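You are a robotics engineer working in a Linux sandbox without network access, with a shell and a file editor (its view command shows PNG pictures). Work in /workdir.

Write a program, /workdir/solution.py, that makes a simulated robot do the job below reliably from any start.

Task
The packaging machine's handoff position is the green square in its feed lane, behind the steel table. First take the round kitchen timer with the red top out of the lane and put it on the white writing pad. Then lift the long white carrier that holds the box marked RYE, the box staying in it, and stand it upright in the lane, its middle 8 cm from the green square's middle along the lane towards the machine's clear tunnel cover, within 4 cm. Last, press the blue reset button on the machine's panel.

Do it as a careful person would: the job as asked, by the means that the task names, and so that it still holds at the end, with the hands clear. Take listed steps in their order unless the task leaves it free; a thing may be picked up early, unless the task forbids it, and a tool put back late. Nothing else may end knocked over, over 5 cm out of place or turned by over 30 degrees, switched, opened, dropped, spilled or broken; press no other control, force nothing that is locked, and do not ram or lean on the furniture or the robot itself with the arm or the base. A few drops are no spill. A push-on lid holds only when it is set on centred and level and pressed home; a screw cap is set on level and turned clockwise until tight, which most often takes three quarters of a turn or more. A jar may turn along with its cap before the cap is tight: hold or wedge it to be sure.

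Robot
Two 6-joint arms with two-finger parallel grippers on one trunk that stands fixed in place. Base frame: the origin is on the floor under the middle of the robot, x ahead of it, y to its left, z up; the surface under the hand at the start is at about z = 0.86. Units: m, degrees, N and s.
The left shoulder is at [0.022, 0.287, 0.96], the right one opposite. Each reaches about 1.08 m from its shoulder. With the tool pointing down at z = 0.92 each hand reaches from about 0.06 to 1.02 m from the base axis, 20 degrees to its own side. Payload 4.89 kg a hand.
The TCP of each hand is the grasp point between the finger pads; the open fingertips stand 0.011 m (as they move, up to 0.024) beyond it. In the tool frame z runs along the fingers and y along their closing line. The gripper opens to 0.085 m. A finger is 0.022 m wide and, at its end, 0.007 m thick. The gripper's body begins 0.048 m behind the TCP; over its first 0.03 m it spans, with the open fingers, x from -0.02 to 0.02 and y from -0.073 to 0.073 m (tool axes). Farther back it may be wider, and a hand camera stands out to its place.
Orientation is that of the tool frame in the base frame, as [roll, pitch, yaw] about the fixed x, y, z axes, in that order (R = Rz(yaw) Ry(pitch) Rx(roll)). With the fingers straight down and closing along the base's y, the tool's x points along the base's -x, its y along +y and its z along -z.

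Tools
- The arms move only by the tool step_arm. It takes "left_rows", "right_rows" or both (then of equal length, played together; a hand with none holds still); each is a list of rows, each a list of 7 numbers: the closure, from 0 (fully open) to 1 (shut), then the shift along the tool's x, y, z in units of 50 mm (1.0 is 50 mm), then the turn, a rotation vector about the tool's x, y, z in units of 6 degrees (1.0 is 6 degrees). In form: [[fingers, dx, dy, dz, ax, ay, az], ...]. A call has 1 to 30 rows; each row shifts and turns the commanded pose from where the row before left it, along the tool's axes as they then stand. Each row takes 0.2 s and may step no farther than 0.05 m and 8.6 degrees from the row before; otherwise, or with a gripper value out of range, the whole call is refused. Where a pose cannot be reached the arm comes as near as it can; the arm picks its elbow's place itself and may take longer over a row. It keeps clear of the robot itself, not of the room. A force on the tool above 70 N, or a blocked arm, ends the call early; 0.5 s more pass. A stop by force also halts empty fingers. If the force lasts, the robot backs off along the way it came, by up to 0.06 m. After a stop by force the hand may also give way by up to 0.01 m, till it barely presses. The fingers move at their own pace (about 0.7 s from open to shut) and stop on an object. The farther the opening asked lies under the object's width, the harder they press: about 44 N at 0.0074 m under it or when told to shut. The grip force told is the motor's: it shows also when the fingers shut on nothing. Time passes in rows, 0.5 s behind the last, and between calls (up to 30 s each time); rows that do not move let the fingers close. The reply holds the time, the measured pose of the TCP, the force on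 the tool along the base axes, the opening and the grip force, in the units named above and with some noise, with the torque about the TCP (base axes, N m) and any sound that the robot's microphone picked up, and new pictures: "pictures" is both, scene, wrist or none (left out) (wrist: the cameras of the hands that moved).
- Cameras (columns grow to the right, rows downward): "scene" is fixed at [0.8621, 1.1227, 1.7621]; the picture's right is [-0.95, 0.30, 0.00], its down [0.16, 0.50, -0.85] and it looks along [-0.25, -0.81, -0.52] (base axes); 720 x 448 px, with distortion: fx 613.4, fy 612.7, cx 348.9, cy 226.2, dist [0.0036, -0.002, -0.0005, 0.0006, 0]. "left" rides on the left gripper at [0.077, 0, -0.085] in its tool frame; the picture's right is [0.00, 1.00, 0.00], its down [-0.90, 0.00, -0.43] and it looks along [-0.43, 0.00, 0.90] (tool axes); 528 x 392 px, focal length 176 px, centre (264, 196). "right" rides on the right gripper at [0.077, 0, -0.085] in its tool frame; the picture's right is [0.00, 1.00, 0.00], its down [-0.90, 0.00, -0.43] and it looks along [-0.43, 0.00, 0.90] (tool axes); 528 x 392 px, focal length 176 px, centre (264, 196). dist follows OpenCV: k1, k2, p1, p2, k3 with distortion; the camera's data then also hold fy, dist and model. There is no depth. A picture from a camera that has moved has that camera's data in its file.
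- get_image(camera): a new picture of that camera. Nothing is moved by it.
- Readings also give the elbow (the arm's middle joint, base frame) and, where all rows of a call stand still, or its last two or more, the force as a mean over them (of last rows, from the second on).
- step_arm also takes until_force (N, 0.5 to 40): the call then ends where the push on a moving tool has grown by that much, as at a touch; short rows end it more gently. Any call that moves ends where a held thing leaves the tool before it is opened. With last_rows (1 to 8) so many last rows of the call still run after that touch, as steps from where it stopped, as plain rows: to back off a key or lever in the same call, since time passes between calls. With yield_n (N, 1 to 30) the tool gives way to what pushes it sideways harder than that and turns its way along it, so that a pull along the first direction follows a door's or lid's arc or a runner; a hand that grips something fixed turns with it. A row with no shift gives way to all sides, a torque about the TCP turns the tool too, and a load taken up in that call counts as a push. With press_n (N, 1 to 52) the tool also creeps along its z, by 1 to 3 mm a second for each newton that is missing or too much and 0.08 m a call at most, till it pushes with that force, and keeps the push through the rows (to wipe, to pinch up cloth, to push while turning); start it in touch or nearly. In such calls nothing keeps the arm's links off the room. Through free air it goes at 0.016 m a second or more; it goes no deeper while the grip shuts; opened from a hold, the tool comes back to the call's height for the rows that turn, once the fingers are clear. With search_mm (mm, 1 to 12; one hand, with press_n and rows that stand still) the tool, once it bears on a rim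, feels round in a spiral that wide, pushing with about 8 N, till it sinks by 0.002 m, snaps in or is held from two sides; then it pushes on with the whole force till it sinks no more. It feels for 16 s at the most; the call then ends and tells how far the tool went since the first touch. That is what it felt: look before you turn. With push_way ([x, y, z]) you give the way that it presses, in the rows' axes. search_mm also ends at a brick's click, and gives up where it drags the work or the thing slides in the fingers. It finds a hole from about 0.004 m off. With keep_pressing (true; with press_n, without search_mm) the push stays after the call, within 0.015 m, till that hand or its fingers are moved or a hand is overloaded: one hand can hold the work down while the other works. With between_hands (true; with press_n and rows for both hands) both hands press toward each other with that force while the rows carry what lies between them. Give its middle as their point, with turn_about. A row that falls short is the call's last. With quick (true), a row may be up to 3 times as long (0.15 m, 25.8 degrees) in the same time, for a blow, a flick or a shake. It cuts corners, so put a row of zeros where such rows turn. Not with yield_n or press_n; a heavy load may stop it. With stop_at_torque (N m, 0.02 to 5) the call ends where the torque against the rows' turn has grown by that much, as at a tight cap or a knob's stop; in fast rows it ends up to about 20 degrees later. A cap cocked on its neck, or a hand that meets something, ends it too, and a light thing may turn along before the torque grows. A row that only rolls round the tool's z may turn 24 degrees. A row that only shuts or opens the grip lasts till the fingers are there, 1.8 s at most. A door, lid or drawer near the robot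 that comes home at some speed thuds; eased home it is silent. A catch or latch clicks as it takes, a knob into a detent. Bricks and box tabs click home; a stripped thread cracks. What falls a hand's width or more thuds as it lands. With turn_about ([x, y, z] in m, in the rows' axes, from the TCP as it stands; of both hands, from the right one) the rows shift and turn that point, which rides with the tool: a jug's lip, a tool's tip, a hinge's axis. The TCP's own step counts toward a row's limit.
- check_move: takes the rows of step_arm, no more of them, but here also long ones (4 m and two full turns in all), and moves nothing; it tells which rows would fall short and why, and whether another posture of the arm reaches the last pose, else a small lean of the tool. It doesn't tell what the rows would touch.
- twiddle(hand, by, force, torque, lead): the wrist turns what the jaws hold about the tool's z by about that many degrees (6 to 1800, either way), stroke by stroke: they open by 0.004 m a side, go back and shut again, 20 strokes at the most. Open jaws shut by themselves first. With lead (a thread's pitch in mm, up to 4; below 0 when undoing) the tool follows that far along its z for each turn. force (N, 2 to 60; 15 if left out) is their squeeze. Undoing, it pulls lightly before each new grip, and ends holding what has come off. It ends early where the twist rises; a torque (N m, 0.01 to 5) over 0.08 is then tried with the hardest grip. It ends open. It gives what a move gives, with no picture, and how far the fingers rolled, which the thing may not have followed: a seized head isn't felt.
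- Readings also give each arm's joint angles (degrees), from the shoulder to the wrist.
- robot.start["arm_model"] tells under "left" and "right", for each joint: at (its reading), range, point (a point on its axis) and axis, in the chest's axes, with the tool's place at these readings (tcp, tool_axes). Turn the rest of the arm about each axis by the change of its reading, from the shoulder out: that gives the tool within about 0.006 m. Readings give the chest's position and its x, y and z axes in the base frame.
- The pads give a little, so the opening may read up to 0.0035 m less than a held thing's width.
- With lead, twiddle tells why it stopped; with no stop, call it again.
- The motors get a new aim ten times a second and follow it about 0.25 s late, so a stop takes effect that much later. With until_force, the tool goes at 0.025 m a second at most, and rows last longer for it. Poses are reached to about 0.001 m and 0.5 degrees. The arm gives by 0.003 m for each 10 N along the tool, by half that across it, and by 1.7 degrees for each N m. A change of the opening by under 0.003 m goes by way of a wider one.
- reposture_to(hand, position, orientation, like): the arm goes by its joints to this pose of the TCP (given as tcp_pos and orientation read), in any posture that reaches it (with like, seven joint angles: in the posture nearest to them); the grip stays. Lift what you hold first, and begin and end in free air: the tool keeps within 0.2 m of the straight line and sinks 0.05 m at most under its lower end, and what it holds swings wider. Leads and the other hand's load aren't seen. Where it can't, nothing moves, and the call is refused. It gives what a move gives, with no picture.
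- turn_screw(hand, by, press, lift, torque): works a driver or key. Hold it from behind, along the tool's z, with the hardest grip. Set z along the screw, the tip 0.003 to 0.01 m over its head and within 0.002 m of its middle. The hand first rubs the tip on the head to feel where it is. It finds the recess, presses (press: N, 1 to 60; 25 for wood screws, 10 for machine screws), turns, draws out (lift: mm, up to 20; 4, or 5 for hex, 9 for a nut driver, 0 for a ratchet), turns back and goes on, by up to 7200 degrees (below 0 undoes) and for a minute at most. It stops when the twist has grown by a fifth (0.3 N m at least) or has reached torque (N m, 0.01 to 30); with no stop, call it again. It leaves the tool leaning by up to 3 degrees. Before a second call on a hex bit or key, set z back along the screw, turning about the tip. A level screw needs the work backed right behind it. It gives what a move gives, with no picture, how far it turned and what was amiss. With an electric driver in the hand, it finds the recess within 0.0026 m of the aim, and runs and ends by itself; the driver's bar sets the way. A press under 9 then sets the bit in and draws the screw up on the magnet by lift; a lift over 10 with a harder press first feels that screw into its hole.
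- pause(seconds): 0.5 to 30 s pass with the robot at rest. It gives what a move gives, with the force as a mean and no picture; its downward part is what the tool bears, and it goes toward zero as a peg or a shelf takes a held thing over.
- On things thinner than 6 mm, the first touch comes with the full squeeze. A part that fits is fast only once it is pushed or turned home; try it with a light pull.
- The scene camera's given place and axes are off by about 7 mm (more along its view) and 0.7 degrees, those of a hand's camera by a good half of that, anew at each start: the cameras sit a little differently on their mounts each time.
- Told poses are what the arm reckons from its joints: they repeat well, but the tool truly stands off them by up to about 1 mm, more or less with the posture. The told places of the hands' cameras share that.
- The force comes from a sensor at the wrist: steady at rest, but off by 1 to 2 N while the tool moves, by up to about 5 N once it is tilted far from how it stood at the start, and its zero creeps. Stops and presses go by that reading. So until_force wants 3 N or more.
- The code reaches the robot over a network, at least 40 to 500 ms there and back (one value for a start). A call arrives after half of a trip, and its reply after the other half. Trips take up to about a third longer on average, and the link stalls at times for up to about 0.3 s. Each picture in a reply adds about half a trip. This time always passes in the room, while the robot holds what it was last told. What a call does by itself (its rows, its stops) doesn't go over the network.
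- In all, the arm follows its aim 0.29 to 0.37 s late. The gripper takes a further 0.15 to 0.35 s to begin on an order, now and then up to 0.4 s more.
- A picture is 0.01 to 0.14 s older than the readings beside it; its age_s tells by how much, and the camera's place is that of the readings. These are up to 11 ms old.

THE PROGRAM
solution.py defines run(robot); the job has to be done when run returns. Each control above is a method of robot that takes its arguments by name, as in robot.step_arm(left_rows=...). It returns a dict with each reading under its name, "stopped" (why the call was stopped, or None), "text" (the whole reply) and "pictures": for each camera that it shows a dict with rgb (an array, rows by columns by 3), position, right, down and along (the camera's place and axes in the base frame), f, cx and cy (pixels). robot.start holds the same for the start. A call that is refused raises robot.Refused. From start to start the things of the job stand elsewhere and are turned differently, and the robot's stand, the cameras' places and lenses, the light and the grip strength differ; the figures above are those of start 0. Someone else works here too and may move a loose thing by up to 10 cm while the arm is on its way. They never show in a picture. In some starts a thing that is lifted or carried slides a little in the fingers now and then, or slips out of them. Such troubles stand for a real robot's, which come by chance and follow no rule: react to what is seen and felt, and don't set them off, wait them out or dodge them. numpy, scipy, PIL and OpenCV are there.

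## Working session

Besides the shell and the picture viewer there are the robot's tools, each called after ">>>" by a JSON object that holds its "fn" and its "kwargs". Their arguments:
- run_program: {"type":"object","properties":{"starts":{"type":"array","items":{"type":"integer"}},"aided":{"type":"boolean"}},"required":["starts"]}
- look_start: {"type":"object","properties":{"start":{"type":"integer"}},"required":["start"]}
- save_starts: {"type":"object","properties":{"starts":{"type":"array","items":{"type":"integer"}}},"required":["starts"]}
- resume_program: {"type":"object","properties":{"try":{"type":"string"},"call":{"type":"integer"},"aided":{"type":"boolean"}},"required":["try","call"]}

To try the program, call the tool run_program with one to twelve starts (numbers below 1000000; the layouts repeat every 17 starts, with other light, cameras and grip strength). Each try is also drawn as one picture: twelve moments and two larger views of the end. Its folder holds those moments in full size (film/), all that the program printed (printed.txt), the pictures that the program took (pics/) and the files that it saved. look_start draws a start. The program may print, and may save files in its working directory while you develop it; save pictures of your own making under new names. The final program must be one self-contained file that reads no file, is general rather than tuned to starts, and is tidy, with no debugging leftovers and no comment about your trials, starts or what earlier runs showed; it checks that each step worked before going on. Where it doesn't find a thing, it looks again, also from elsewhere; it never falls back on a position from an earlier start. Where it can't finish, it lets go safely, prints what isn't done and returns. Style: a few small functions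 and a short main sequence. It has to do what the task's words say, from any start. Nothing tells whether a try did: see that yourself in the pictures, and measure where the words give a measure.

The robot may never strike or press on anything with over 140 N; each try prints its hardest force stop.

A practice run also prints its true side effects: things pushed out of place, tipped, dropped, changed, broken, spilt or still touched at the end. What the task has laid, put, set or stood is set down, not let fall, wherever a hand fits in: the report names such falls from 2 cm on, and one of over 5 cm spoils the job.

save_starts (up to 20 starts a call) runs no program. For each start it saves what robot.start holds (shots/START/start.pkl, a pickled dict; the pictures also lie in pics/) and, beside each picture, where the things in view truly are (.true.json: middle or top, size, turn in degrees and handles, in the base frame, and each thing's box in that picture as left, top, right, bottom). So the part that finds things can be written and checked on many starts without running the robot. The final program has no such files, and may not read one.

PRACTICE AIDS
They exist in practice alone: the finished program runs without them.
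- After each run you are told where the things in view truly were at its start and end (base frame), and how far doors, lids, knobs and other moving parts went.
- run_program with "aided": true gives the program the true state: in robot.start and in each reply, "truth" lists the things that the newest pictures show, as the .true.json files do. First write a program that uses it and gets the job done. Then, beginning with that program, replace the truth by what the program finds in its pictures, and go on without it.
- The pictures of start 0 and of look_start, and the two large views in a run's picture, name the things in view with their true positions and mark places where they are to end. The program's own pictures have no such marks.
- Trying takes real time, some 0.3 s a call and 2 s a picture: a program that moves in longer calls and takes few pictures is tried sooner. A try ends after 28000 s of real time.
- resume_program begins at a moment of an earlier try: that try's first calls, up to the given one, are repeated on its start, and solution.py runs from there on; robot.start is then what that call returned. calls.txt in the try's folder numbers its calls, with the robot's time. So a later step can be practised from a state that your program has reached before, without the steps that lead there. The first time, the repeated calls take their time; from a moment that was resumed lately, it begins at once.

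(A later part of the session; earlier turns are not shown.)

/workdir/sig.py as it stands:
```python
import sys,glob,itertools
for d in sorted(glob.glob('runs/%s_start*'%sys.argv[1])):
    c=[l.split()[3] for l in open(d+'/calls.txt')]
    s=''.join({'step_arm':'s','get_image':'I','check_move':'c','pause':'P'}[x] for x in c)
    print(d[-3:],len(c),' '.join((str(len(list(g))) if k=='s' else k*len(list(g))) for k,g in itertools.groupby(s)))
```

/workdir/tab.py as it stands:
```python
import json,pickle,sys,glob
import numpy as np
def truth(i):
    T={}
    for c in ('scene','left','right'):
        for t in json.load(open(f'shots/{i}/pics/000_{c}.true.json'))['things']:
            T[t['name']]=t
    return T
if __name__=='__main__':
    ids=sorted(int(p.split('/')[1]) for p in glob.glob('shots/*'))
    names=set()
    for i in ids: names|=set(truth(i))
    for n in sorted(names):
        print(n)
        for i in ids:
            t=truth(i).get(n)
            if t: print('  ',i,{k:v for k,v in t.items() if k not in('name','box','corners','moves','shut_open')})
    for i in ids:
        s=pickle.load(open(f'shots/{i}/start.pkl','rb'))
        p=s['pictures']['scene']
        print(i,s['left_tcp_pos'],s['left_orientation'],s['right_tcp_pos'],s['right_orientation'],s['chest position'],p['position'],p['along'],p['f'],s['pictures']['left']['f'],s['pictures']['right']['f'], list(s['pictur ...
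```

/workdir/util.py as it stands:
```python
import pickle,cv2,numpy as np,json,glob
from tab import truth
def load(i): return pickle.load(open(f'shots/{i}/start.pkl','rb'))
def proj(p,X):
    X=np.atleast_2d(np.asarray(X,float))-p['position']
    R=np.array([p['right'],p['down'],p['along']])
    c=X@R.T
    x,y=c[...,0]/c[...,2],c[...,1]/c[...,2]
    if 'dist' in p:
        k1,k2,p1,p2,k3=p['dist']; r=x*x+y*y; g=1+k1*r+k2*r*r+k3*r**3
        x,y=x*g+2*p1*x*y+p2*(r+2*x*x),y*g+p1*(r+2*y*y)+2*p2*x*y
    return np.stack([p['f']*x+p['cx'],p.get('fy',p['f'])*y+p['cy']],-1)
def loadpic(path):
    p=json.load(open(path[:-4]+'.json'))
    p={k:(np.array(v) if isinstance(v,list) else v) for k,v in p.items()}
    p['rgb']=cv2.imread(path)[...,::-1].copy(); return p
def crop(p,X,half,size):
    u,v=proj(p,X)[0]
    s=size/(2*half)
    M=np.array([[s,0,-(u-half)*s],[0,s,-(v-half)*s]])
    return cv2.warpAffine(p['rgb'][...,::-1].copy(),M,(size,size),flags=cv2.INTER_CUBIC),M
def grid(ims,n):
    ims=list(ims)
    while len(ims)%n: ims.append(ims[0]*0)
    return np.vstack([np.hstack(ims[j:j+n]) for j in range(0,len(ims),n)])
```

>>> {"fn": "run_program", "kwargs": {"starts": [350,351,352,353,354,355,356,357,358,359]}}

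```text
start 350: the program ran to its end; ended at 144 s after 70 calls; force stops 0; side effects: none; picture: runs/044_start350/film.png
truly, at the start (base frame, m): kitchen timer middle [0.913, -0.193, 0.917], turned 76.0 degrees; writing pad middle [0.302, -0.094, 0.864], turned 137.0 degrees; walled loaf carrier middle [0.545, -0.252, 0.929], turned 0.0 degrees; packaging machine handoff position top [0.88, -0.27, 0.9], turned -90.0 degrees; packaging machine reset button middle [1.054, -0.03, 1.04], slid to -0.0 (shut 0.0, open 0.004); small rye bread box middle [0.55, -0.251, 0.92], turned -90.0 degrees; small white bread box middle [0.62, 0.109, 0.915], turned -92.0 degrees
truly, at the end (base frame, m): kitchen timer middle [0.3, -0.092, 0.885], turned 88.0 degrees; writing pad middle [0.302, -0.094, 0.864], turned 137.0 degrees; walled loaf carrier middle [0.878, -0.187, 0.969], turned 0.0 degrees; packaging machine reset button middle [1.054, -0.03, 1.04], slid to -0.0 (shut 0.0, open 0.004); bread block middle [0.6, -0.6, 0.919]; tunnel guard lid middle [0.753, 0.55, 1.039], turned to -0.0 degrees (shut 0.0, open 195.0)
truly, parts that move: packaging machine reset button slides from 0 (shut) to 4 (open) mm: -0 at the start, -0 to 3.6 on the way, -0 at the end; tunnel guard lid turns from 0 (shut) to 195 (open) degrees: -0 at the start, -0 to -0 on the way, -0 at the end; tool drawer slides from 0 (shut) to 360 (open) mm: 0 at the start, 0 to 0 on the way, 0 at the end; dial turns from 0 (shut) to 355 (open) degrees: 0 at the start, 0 to 0 on the way, 0 at the end; packaging machine emergency stop slides from 0 (shut) to 8 (open) mm: 0 at the start, 0 to 0 on the way, 0 at the end; feed pusher slides from 0 (shut) to 1280 (open) mm: 0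 at the start, 0 to 0 on the way, 0 at the end; packaging machine start button slides from 0 (shut) to 4 (open) mm: -0 at the start, -0 to -0 on the way, -0 at the end; packaging machine stop button slides from 0 (shut) to 4 (open) mm: -0 at the start, -0 to -0 on the way, -0 at the end

start 351: the program ran to its end; ended at 193 s after 104 calls; force stops 0; side effects: none; picture: runs/044_start351/film.png
truly, at the start (base frame, m): kitchen timer middle [0.904, -0.392, 0.917], turned 17.0 degrees; writing pad middle [0.341, 0.008, 0.864], turned -11.0 degrees; walled loaf carrier middle [0.545, -0.288, 0.929], turned 0.0 degrees; packaging machine handoff position top [0.88, -0.32, 0.9], turned -90.0 degrees; packaging machine reset button middle [1.054, -0.08, 1.04], slid to -0.0 (shut 0.0, open 0.004); small rye bread box middle [0.55, -0.287, 0.92], turned -90.0 degrees; small white bread box middle [0.62, 0.073, 0.915], turned -92.0 degrees
truly, at the end (base frame, m): kitchen timer middle [0.342, 0.008, 0.885], turned 108.0 degrees; writing pad middle [0.341, 0.008, 0.864], turned -11.0 degrees; walled loaf carrier middle [0.882, -0.238, 0.969], turned -2.0 degrees; packaging machine handoff position top [0.88, -0.32, 0.9], turned -90.0 degrees; packaging machine reset button middle [1.054, -0.08, 1.04], slid to -0.0 (shut 0.0, open 0.004); bread block middle [0.6, -0.65, 0.919]; tunnel guard lid middle [0.753, 0.5, 1.039], turned to -0.0 degrees (shut 0.0, open 195.0)
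truly, parts that move: packaging machine reset button slides from 0 (shut) to 4 (open) mm: -0 at the start, -0 to 3.4 on the way, -0 at the end; tunnel guard lid turns from 0 (shut) to 195 (open) degrees: -0 at the start, -0 to -0 on the way, -0 at the end; tool drawer slides from 0 (shut) to 360 (open) mm: 0 at the start, 0 to 0 on the way, 0 at the end; dial turns from 0 (shut) to 355 (open) degrees: 0 at the start, 0 to 0.2 on the way, 0 at the end; packaging machine emergency stop slides from 0 (shut) to 8 (open) mm: 0 at the start, 0 to 0 on the way, 0 at the end; feed pusher slides from 0 (shut) to 1280 (open) mm: 0 at the start, 0 to 0 on the way, 0 at the end; packaging machine start button slides from 0 (shut) to 4 (open) mm: -0 at the start, -0 to -0 on the way, -0 at the end; counter clear button slides from 0 (shut) to 4 (open) mm: -0 at the start, -0 to -0 on the way, -0 at the end

start 352: the program ran to its end; ended at 129 s after 70 calls; force stops 0; side effects: none; picture: runs/044_start352/film.png
truly, at the start (base frame, m): kitchen timer middle [0.827, -0.402, 0.917], turned -40.0 degrees; writing pad middle [0.301, 0.16, 0.864], turned -145.0 degrees; walled loaf carrier middle [0.589, -0.252, 0.929], turned 0.0 degrees; packaging machine handoff position top [0.88, -0.32, 0.9], turned -90.0 degrees; packaging machine reset button middle [1.054, -0.08, 1.04], slid to -0.0 (shut 0.0, open 0.004); small rye bread box middle [0.594, -0.25, 0.92], turned -90.0 degrees; dial middle [0.827, -0.402, 0.948], turned to 0.0 degrees (shut 0.0, open 355.0); bread block middle [0.6, -0.65, 0.919]; small white bread box middle [0.664, 0.11, 0.915], turned -92.0 degrees
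truly, at the end (base frame, m): kitchen timer middle [0.302, 0.163, 0.885], turned 36.0 degrees; writing pad middle [0.301, 0.16, 0.864], turned -145.0 degrees; walled loaf carrier middle [0.878, -0.24, 0.969], turned 1.0 degrees; packaging machine handoff position top [0.88, -0.32, 0.9], turned -90.0 degrees; packaging machine reset button middle [1.054, -0.08, 1.04], slid to -0.0 (shut 0.0, open 0.004); bread block middle [0.6, -0.65, 0.919]; tunnel guard lid middle [0.753, 0.5, 1.039], turned to -0.0 degrees (shut 0.0, open 195.0)
truly, parts that move: packaging machine reset button slides from 0 (shut) to 4 (open) mm: -0 at the start, -0 to 3.4 on the way, -0 at the end; dial turns from 0 (shut) to 355 (open) degrees: 0 at the start, 0 to 0 on the way, -0 at the end; tunnel guard lid turns from 0 (shut) to 195 (open) degrees: -0 at the start, -0 to -0 on the way, -0 at the end; packaging machine emergency stop slides from 0 (shut) to 8 (open) mm: 0 at the start, 0 to 0 on the way, 0 at the end; packaging machine start button slides from 0 (shut) to 4 (open) mm: -0 at the start, -0 to -0 on the way, -0 at the end; feed pusher slides from 0 (shut) to 1280 (open) mm: 0 at the start, 0 to 0 on the way, 0 at the end; counter clear button slides from 0 (shut) to 4 (open) mm: -0 at the start, -0 to -0 on the way, -0 at the end; heater switch turns from -35 (shut) to 35 (open) degrees: 35 at the start, 35 to 35 on the way, 35 at the end

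start 353: the program ran to its end; ended at 119 s after 70 calls; force stops 0; side effects: none; picture: runs/044_start353/film.png
truly, at the start (base frame, m): kitchen timer middle [0.912, -0.311, 0.917], turned 22.0 degrees; writing pad middle [0.322, 0.043, 0.864], turned 40.0 degrees; walled loaf carrier middle [0.545, -0.145, 0.929], turned 0.0 degrees; packaging machine handoff position top [0.88, -0.27, 0.9], turned -90.0 degrees; packaging machine reset button middle [1.054, -0.03, 1.04], slid to -0.0 (shut 0.0, open 0.004); small rye bread box middle [0.55, -0.144, 0.92], turned -90.0 degrees; bread block middle [0.6, -0.6, 0.919]; small white bread box middle [0.62, 0.216, 0.915], turned -92.0 degrees
truly, at the end (base frame, m): kitchen timer middle [0.318, 0.042, 0.885], turned 48.0 degrees; writing pad middle [0.322, 0.043, 0.864], turned 40.0 degrees; walled loaf carrier middle [0.876, -0.189, 0.969], turned 0.0 degrees; packaging machine reset button middle [1.054, -0.03, 1.04], slid to -0.0 (shut 0.0, open 0.004); bread block middle [0.6, -0.6, 0.919]
truly, parts that move: packaging machine reset button slides from 0 (shut) to 4 (open) mm: -0 at the start, -0 to 3.5 on the way, -0 at the end; tunnel guard lid turns from 0 (shut) to 195 (open) degrees: -0 at the start, -0 to -0 on the way, -0 at the end; tool drawer slides from 0 (shut) to 360 (open) mm: 0 at the start, 0 to 0 on the way, 0 at the end; dial turns from 0 (shut) to 355 (open) degrees: 0 at the start, 0 to 0 on the way, 0 at the end; packaging machine emergency stop slides from 0 (shut) to 8 (open) mm: 0 at the start, 0 to 0 on the way, 0 at the end; feed pusher slides from 0 (shut) to 1280 (open) mm: 0 at the start, 0 to 0 on the way, 0 at the end; packaging machine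 start button slides from 0 (shut) to 4 (open) mm: -0 at the start, -0 to -0 on the way, -0 at the end; packaging machine stop button slides from 0 (shut) to 4 (open) mm: -0 at the start, -0 to -0 on the way, -0 at the end

start 354: the program ran to its end; ended at 184 s after 106 calls; force stops 0; side effects: none; picture: runs/044_start354/film.png
truly, at the start (base frame, m): kitchen timer middle [0.917, -0.27, 0.917], turned -71.0 degrees; writing pad middle [0.318, 0.069, 0.864], turned -114.0 degrees; walled loaf carrier middle [0.545, -0.152, 0.929], turned 0.0 degrees; packaging machine handoff position top [0.88, -0.27, 0.9], turned -90.0 degrees; packaging machine reset button middle [1.054, -0.03, 1.04], slid to -0.0 (shut 0.0, open 0.004); small rye bread box middle [0.55, -0.15, 0.92], turned -90.0 degrees; small white bread box middle [0.62, 0.21, 0.915], turned -92.0 degrees; bread block middle [0.6, -0.6, 0.919]
truly, at the end (base frame, m): kitchen timer middle [0.322, 0.066, 0.885], turned 3.0 degrees; writing pad middle [0.318, 0.069, 0.864], turned -114.0 degrees; walled loaf carrier middle [0.88, -0.197, 0.969], turned 0.0 degrees; packaging machine handoff position top [0.88, -0.27, 0.9], turned -90.0 degrees; packaging machine reset button middle [1.054, -0.03, 1.04], slid to -0.0 (shut 0.0, open 0.004); bread block middle [0.6, -0.6, 0.919]; tunnel guard lid middle [0.753, 0.55, 1.039], turned to -0.0 degrees (shut 0.0, open 195.0)
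truly, parts that move: packaging machine reset button slides from 0 (shut) to 4 (open) mm: -0 at the start, -0 to 3.6 on the way, -0 at the end; tunnel guard lid turns from 0 (shut) to 195 (open) degrees: -0 at the start, -0 to -0 on the way, -0 at the end; tool drawer slides from 0 (shut) to 360 (open) mm: 0 at the start, 0 to 0 on the way, 0 at the end; dial turns from 0 (shut) to 355 (open) degrees: 0 at the start, 0 to 1.4 on the way, 1 at the end; packaging machine emergency stop slides from 0 (shut) to 8 (open) mm: 0 at the start, 0 to 0 on the way, 0 at the end; feed pusher slides from 0 (shut) to 1280 (open) mm: 0 at the start, 0 to 0 on the way, 0 at the end; packaging machine start button slides from 0 (shut) to 4 (open) mm: -0 at the start, -0 to -0 on the way, -0 at the end; counter clear button slides from 0 (shut) to 4 (open) mm: -0 at the start, -0 to -0 on the way, -0 at the end

start 355: the program ran to its end; ended at 224 s after 121 calls; force stops 0; side effects: none; picture: runs/044_start355/film.png
truly, at the start (base frame, m): kitchen timer middle [0.83, -0.201, 0.917], turned 153.0 degrees; writing pad middle [0.334, 0.164, 0.864], turned -5.0 degrees; walled loaf carrier middle [0.51, -0.202, 0.929], turned 0.0 degrees; packaging machine handoff position top [0.88, -0.27, 0.9], turned -90.0 degrees; packaging machine reset button middle [1.054, -0.03, 1.04], slid to -0.0 (shut 0.0, open 0.004); small white bread box middle [0.585, 0.16, 0.915], turned -92.0 degrees; small rye bread box middle [0.515, -0.2, 0.92], turned -90.0 degrees
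truly, at the end (base frame, m): kitchen timer middle [0.335, 0.161, 0.885], turned -163.0 degrees; writing pad middle [0.334, 0.164, 0.864], turned -5.0 degrees; walled loaf carrier middle [0.879, -0.191, 0.969], turned 0.0 degrees; packaging machine handoff position top [0.88, -0.27, 0.9], turned -90.0 degrees; packaging machine reset button middle [1.054, -0.03, 1.04], slid to -0.0 (shut 0.0, open 0.004); bread block middle [0.6, -0.6, 0.919]; tunnel guard lid middle [0.753, 0.55, 1.039], turned to -0.0 degrees (shut 0.0, open 195.0)
truly, parts that move: packaging machine reset button slides from 0 (shut) to 4 (open) mm: -0 at the start, -0 to 3.5 on the way, -0 at the end; tunnel guard lid turns from 0 (shut) to 195 (open) degrees: -0 at the start, -0 to -0 on the way, -0 at the end; dial turns from 0 (shut) to 355 (open) degrees: 0 at the start, 0 to 2.1 on the way, 0.8 at the end; packaging machine emergency stop slides from 0 (shut) to 8 (open) mm: 0 at the start, 0 to 0 on the way, 0 at the end; packaging machine start button slides from 0 (shut) to 4 (open) mm: -0 at the start, -0 to -0 on the way, -0 at the end; feed pusher slides from 0 (shut) to 1280 (open) mm: 0 at the start, 0 to 0 on the way, 0 at the end; packaging machine stop button slides from 0 (shut) to 4 (open) mm: -0 at the start, -0 to -0 on the way, -0 at the end; counter clear button slides from 0 (shut) to 4 (open) mm: -0 at the start, -0 to -0 on the way, -0 at the end

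start 356: the program ran to its end; ended at 132 s after 71 calls; force stops 0; side effects: none; picture: runs/044_start356/film.png
truly, at the start (base frame, m): kitchen timer middle [0.903, -0.188, 0.917], turned -8.0 degrees; writing pad middle [0.39, 0.214, 0.864], turned 3.0 degrees; walled loaf carrier middle [0.491, -0.151, 0.929], turned 0.0 degrees; packaging machine handoff position top [0.88, -0.22, 0.9], turned -90.0 degrees; packaging machine reset button middle [1.054, 0.02, 1.04], slid to -0.0 (shut 0.0, open 0.004); small rye bread box middle [0.496, -0.15, 0.92], turned -90.0 degrees; small white bread box middle [0.566, 0.21, 0.915], turned -92.0 degrees
truly, at the end (base frame, m): kitchen timer middle [0.391, 0.214, 0.885], turned 14.0 degrees; writing pad middle [0.39, 0.214, 0.864], turned 3.0 degrees; walled loaf carrier middle [0.876, -0.143, 0.969], turned 0.0 degrees; packaging machine reset button middle [1.054, 0.02, 1.04], slid to -0.0 (shut 0.0, open 0.004); bread block middle [0.6, -0.55, 0.919]; tunnel guard lid middle [0.753, 0.6, 1.039], turned to -0.0 degrees (shut 0.0, open 195.0)
truly, parts that move: packaging machine reset button slides from 0 (shut) to 4 (open) mm: -0 at the start, -0 to 3.2 on the way, -0 at the end; tunnel guard lid turns from 0 (shut) to 195 (open) degrees: -0 at the start, -0 to -0 on the way, -0 at the end; dial turns from 0 (shut) to 355 (open) degrees: 0 at the start, 0 to 0.1 on the way, 0.1 at the end; packaging machine emergency stop slides from 0 (shut) to 8 (open) mm: 0 at the start, 0 to 0 on the way, 0 at the end; feed pusher slides from 0 (shut) to 1280 (open) mm: 0 at the start, 0 to 0 on the way, 0 at the end; packaging machine start button slides from 0 (shut) to 4 (open) mm: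 -0 at the start, -0 to -0 on the way, -0 at the end; packaging machine stop button slides from 0 (shut) to 4 (open) mm: -0 at the start, -0 to -0 on the way, -0 at the end; counter clear button slides from 0 (shut) to 4 (open) mm: -0 at the start, -0 to -0 on the way, -0 at the end

start 357: the program ran to its end; ended at 184 s after 102 calls; force stops 0; side effects: none; picture: runs/044_start357/film.png
truly, at the start (base frame, m): kitchen timer middle [0.909, -0.264, 0.917], turned -173.0 degrees; writing pad middle [0.28, 0.215, 0.864], turned 8.0 degrees; walled loaf carrier middle [0.462, -0.151, 0.929], turned 0.0 degrees; packaging machine handoff position top [0.88, -0.22, 0.9], turned -90.0 degrees; packaging machine reset button middle [1.054, 0.02, 1.04], slid to -0.0 (shut 0.0, open 0.004); small white bread box middle [0.537, 0.21, 0.915], turned -92.0 degrees; bread block middle [0.6, -0.55, 0.919]; small rye bread box middle [0.467, -0.15, 0.92], turned -90.0 degrees
truly, at the end (base frame, m): kitchen timer middle [0.282, 0.214, 0.885], turned -130.0 degrees; writing pad middle [0.28, 0.215, 0.864], turned 8.0 degrees; walled loaf carrier middle [0.879, -0.142, 0.969], turned -1.0 degrees; packaging machine reset button middle [1.054, 0.02, 1.04], slid to -0.0 (shut 0.0, open 0.004); bread block middle [0.6, -0.55, 0.919]; tunnel guard lid middle [0.753, 0.6, 1.039], turned to -0.0 degrees (shut 0.0, open 195.0)
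truly, parts that move: packaging machine reset button slides from 0 (shut) to 4 (open) mm: -0 at the start, -0 to 3.4 on the way, -0 at the end; tunnel guard lid turns from 0 (shut) to 195 (open) degrees: -0 at the start, -0 to -0 on the way, -0 at the end; dial turns from 0 (shut) to 355 (open) degrees: 0 at the start, 0 to 0.1 on the way, 0.1 at the end; packaging machine emergency stop slides from 0 (shut) to 8 (open) mm: 0 at the start, 0 to 0 on the way, 0 at the end; feed pusher slides from 0 (shut) to 1280 (open) mm: 0 at the start, 0 to 0 on the way, 0 at the end; packaging machine start button slides from 0 (shut) to 4 (open) mm: -0 at the start, -0 to -0 on the way, -0 at the end; packaging machine stop button slides from 0 (shut) to 4 (open) mm: -0 at the start, -0 to -0 on the way, -0 at the end; counter clear button slides from 0 (shut) to 4 (open) mm: -0 at the start, -0 to -0 on the way, -0 at the end

start 358: the program ran to its end; ended at 128 s after 80 calls; force stops 0; side effects: none; picture: runs/044_start358/film.png
truly, at the start (base frame, m): kitchen timer middle [0.915, -0.294, 0.917], turned -124.0 degrees; writing pad middle [0.303, 0.149, 0.864], turned 149.0 degrees; walled loaf carrier middle [0.545, -0.117, 0.929], turned 0.0 degrees; packaging machine handoff position top [0.88, -0.27, 0.9], turned -90.0 degrees; packaging machine reset button middle [1.054, -0.03, 1.04], slid to -0.0 (shut 0.0, open 0.004); small rye bread box middle [0.55, -0.115, 0.92], turned -90.0 degrees
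truly, at the end (base frame, m): kitchen timer middle [0.299, 0.151, 0.885], turned -95.0 degrees; writing pad middle [0.303, 0.149, 0.864], turned 149.0 degrees; walled loaf carrier middle [0.881, -0.187, 0.969], turned 0.0 degrees; packaging machine reset button middle [1.054, -0.03, 1.04], slid to -0.0 (shut 0.0, open 0.004); bread block middle [0.6, -0.6, 0.919]; tunnel guard lid middle [0.753, 0.55, 1.039], turned to -0.0 degrees (shut 0.0, open 195.0)
truly, parts that move: packaging machine reset button slides from 0 (shut) to 4 (open) mm: -0 at the start, -0 to 3.4 on the way, -0 at the end; tunnel guard lid turns from 0 (shut) to 195 (open) degrees: -0 at the start, -0 to -0 on the way, -0 at the end; tool drawer slides from 0 (shut) to 360 (open) mm: 0 at the start, 0 to 0 on the way, 0 at the end; packaging machine emergency stop slides from 0 (shut) to 8 (open) mm: 0 at the start, 0 to 0 on the way, 0 at the end; counter clear button slides from 0 (shut) to 4 (open) mm: -0 at the start, -0 to -0 on the way, -0 at the end; heater switch turns from -35 (shut) to 35 (open) degrees: 35 at the start, 35 to 35 on the way, 35 at the end; packaging machine stop button slides from 0 (shut) to 4 (open) mm: -0 at the start, -0 to -0 on the way, -0 at the end; dial turns from 0 (shut) to 355 (open) degrees: 0 at the start, 0 to 0 on the way, -0 at the end

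start 359: the program ran to its end; ended at 151 s after 72 calls; force stops 0; side effects: none; picture: runs/044_start359/film.png
truly, at the start (base frame, m): kitchen timer middle [0.911, -0.39, 0.917], turned -118.0 degrees; writing pad middle [0.296, -0.054, 0.864], turned 102.0 degrees; walled loaf carrier middle [0.612, -0.252, 0.929], turned 0.0 degrees; packaging machine handoff position top [0.88, -0.32, 0.9], turned -90.0 degrees; packaging machine reset button middle [1.054, -0.08, 1.04], slid to -0.0 (shut 0.0, open 0.004); small rye bread box middle [0.617, -0.25, 0.92], turned -90.0 degrees; small white bread box middle [0.687, 0.11, 0.915], turned -92.0 degrees; bread block middle [0.6, -0.65, 0.919]
truly, at the end (base frame, m): kitchen timer middle [0.294, -0.053, 0.885], turned -96.0 degrees; writing pad middle [0.296, -0.054, 0.864], turned 102.0 degrees; walled loaf carrier middle [0.878, -0.24, 0.969], turned 0.0 degrees; packaging machine reset button middle [1.054, -0.08, 1.04], slid to -0.0 (shut 0.0, open 0.004); bread block middle [0.6, -0.65, 0.919]
truly, parts that move: packaging machine reset button slides from 0 (shut) to 4 (open) mm: -0 at the start, -0 to 3.6 on the way, -0 at the end; tunnel guard lid turns from 0 (shut) to 195 (open) degrees: -0 at the start, -0 to -0 on the way, -0 at the end; tool drawer slides from 0 (shut) to 360 (open) mm: 0 at the start, 0 to 0 on the way, 0 at the end; dial turns from 0 (shut) to 355 (open) degrees: 0 at the start, 0 to 0.1 on the way, 0.1 at the end; packaging machine emergency stop slides from 0 (shut) to 8 (open) mm: 0 at the start, 0 to 0 on the way, 0 at the end; feed pusher slides from 0 (shut) to 1280 (open) mm: 0 at the start, 0 to 0 on the way, 0 at the end; packaging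 machine start button slides from 0 (shut) to 4 (open) mm: -0 at the start, -0 to -0 on the way, -0 at the end; packaging machine stop button slides from 0 (shut) to 4 (open) mm: -0 at the start, -0 to -0 on the way, -0 at the end
```

```bash
cd /workdir && cmp solution.py sol_044.py && echo "same as tested"; grep -nE "open\(|truth|print\(|import " solution.py; python3 sig.py 044; cat runs/044_*/printed.txt; python3 - <<'E'
import cv2,numpy as np
from util import grid
ims=[]
for s in range(350,360):
    im=cv2.imread(f'runs/044_start{s}/film.png')[600:,:640]; im=cv2.resize(im,(480,300),interpolation=cv2.INTER_AREA); cv2.putText(im,str(s),(5,20),0,0.7,(255,255,255),2); ims.append(im)
cv2.imwrite('v/ends.png',grid(ims,3))
E
```

```text
same as tested
6:import itertools
8:import cv2
9:import numpy as np
10:from scipy.ndimage import map_coordinates
11:from scipy.spatial import cKDTree
12:from scipy.spatial.transform import Rotation
816:        print(f"Stopped: {trouble}. Not done: {', '.join(to_do)}.")
350 70 1 I 1 II 1 II 1 I 1 I 1 I 1 I c 2 I 7 I c 7 I 1 I 2 II 13 II 3 I 1 I 6
351 104 1 I 1 II 1 II 1 I 1 I 1 I 1 I c 2 I 2 P 3 I 1 I 1 I c 2 I 5 P 3 I 1 I 1 I c 3 I 7 I c 7 I 1 I 2 II 13 II 3 I 1 I 6
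352 70 1 I 1 II 1 II 1 I 1 I 1 I 1 I c 2 I 7 I c 7 I 1 I 2 II 13 II 3 I 1 I 6
353 70 1 I 1 II 1 II 1 I 1 I 1 I 1 I c 2 I 7 I c 7 I 1 I 2 II 13 II 3 I 1 I 6
354 106 1 I 1 II 1 II 1 I 1 I 1 I 1 I c 2 I 5 P 3 I 1 I 1 I c 4 P 3 I 1 I 1 I c 3 I 7 I c 8 I 1 I 2 II 15 II 3 I 1 I 6
355 121 1 I 1 II 1 II 1 I 1 I 1 I 1 I c 2 I 5 P 3 I 1 I 1 I c 3 I 2 P 3 I 1 I 1 I c 3 I 7 I c 8 I 1 I 2 II 13 II 13 II 3 I 1 I 6
356 71 1 I 1 II 1 II 1 I 1 I 1 I 1 I c 2 I 7 I c 8 I 1 I 2 II 13 II 3 I 1 I 6
357 102 1 I 1 II 1 II 1 I 1 I 1 I 1 I c 2 I 3 I 1 I 1 I c 2 I 5 P 3 I 2 I 1 I c 3 I 5 I c 7 I 1 I 2 II 15 II 3 I 1 I 6
358 80 1 I 1 II 1 II 1 II 1 II 1 II 1 I 1 I 1 I 1 I c 2 I 7 I c 8 I 1 I 2 II 13 II 3 I 1 I 6
359 72 1 I 1 II 1 II 1 I 1 I 1 I 1 I c 2 I 7 II c 8 I 1 I 2 II 13 II 3 I 1 I 6
```

View /workdir/v/ends.png

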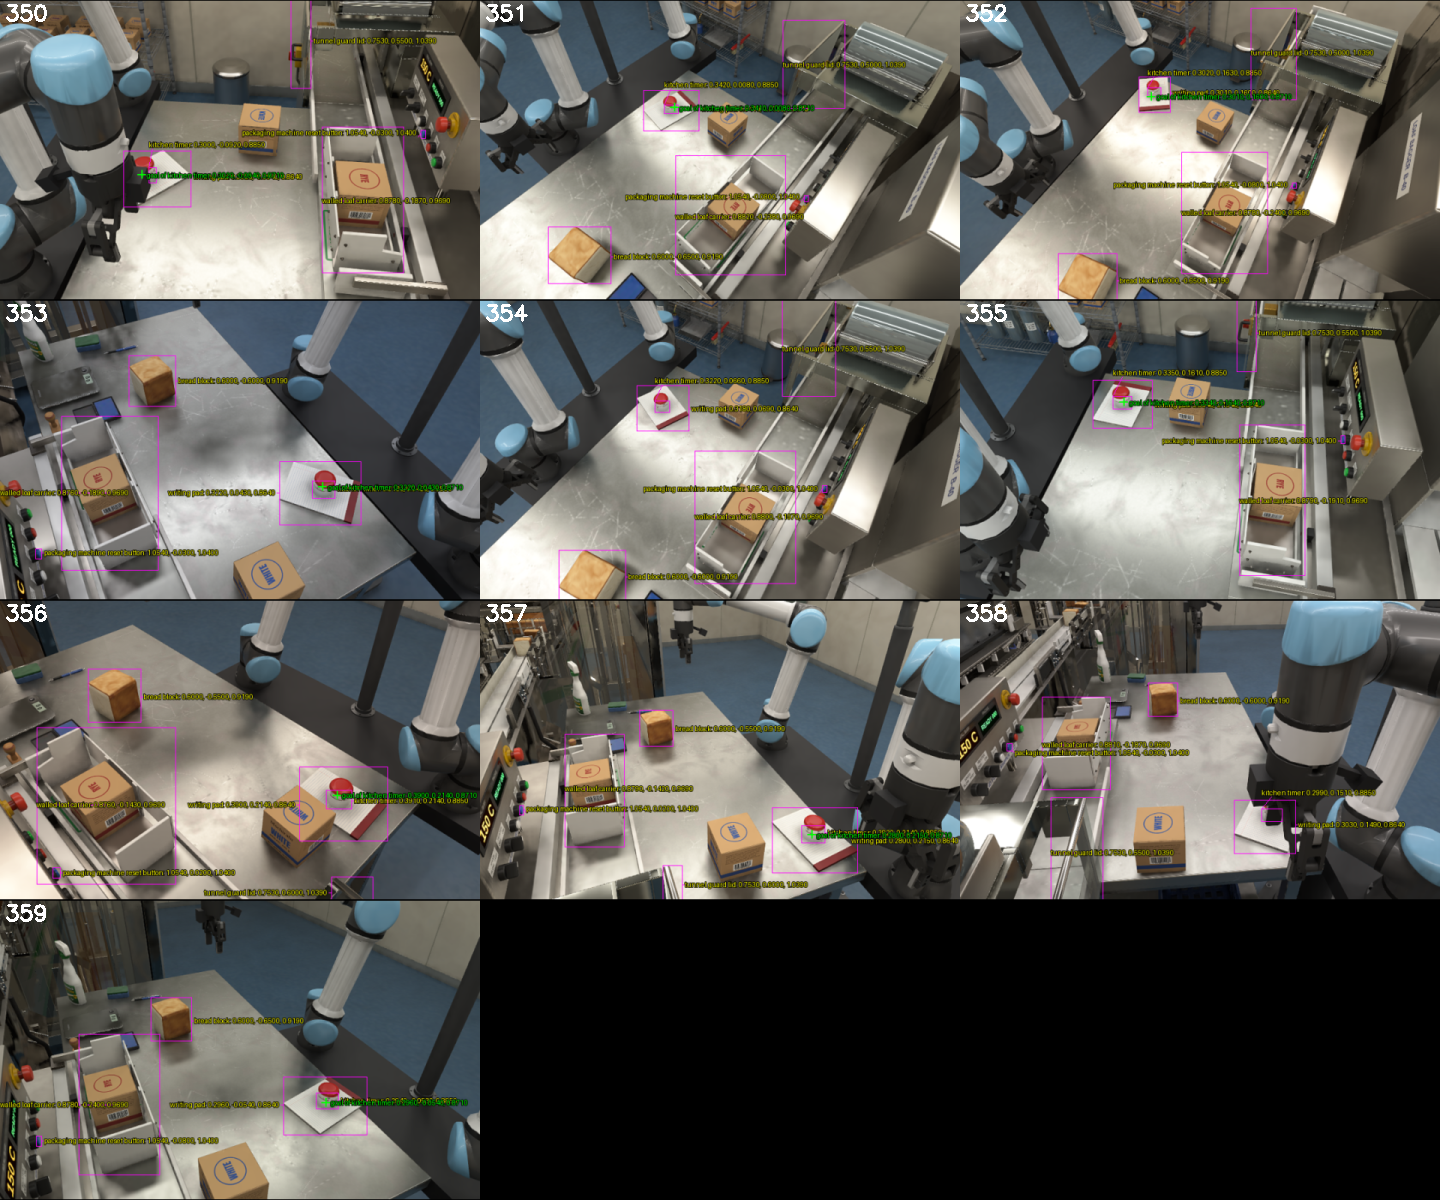

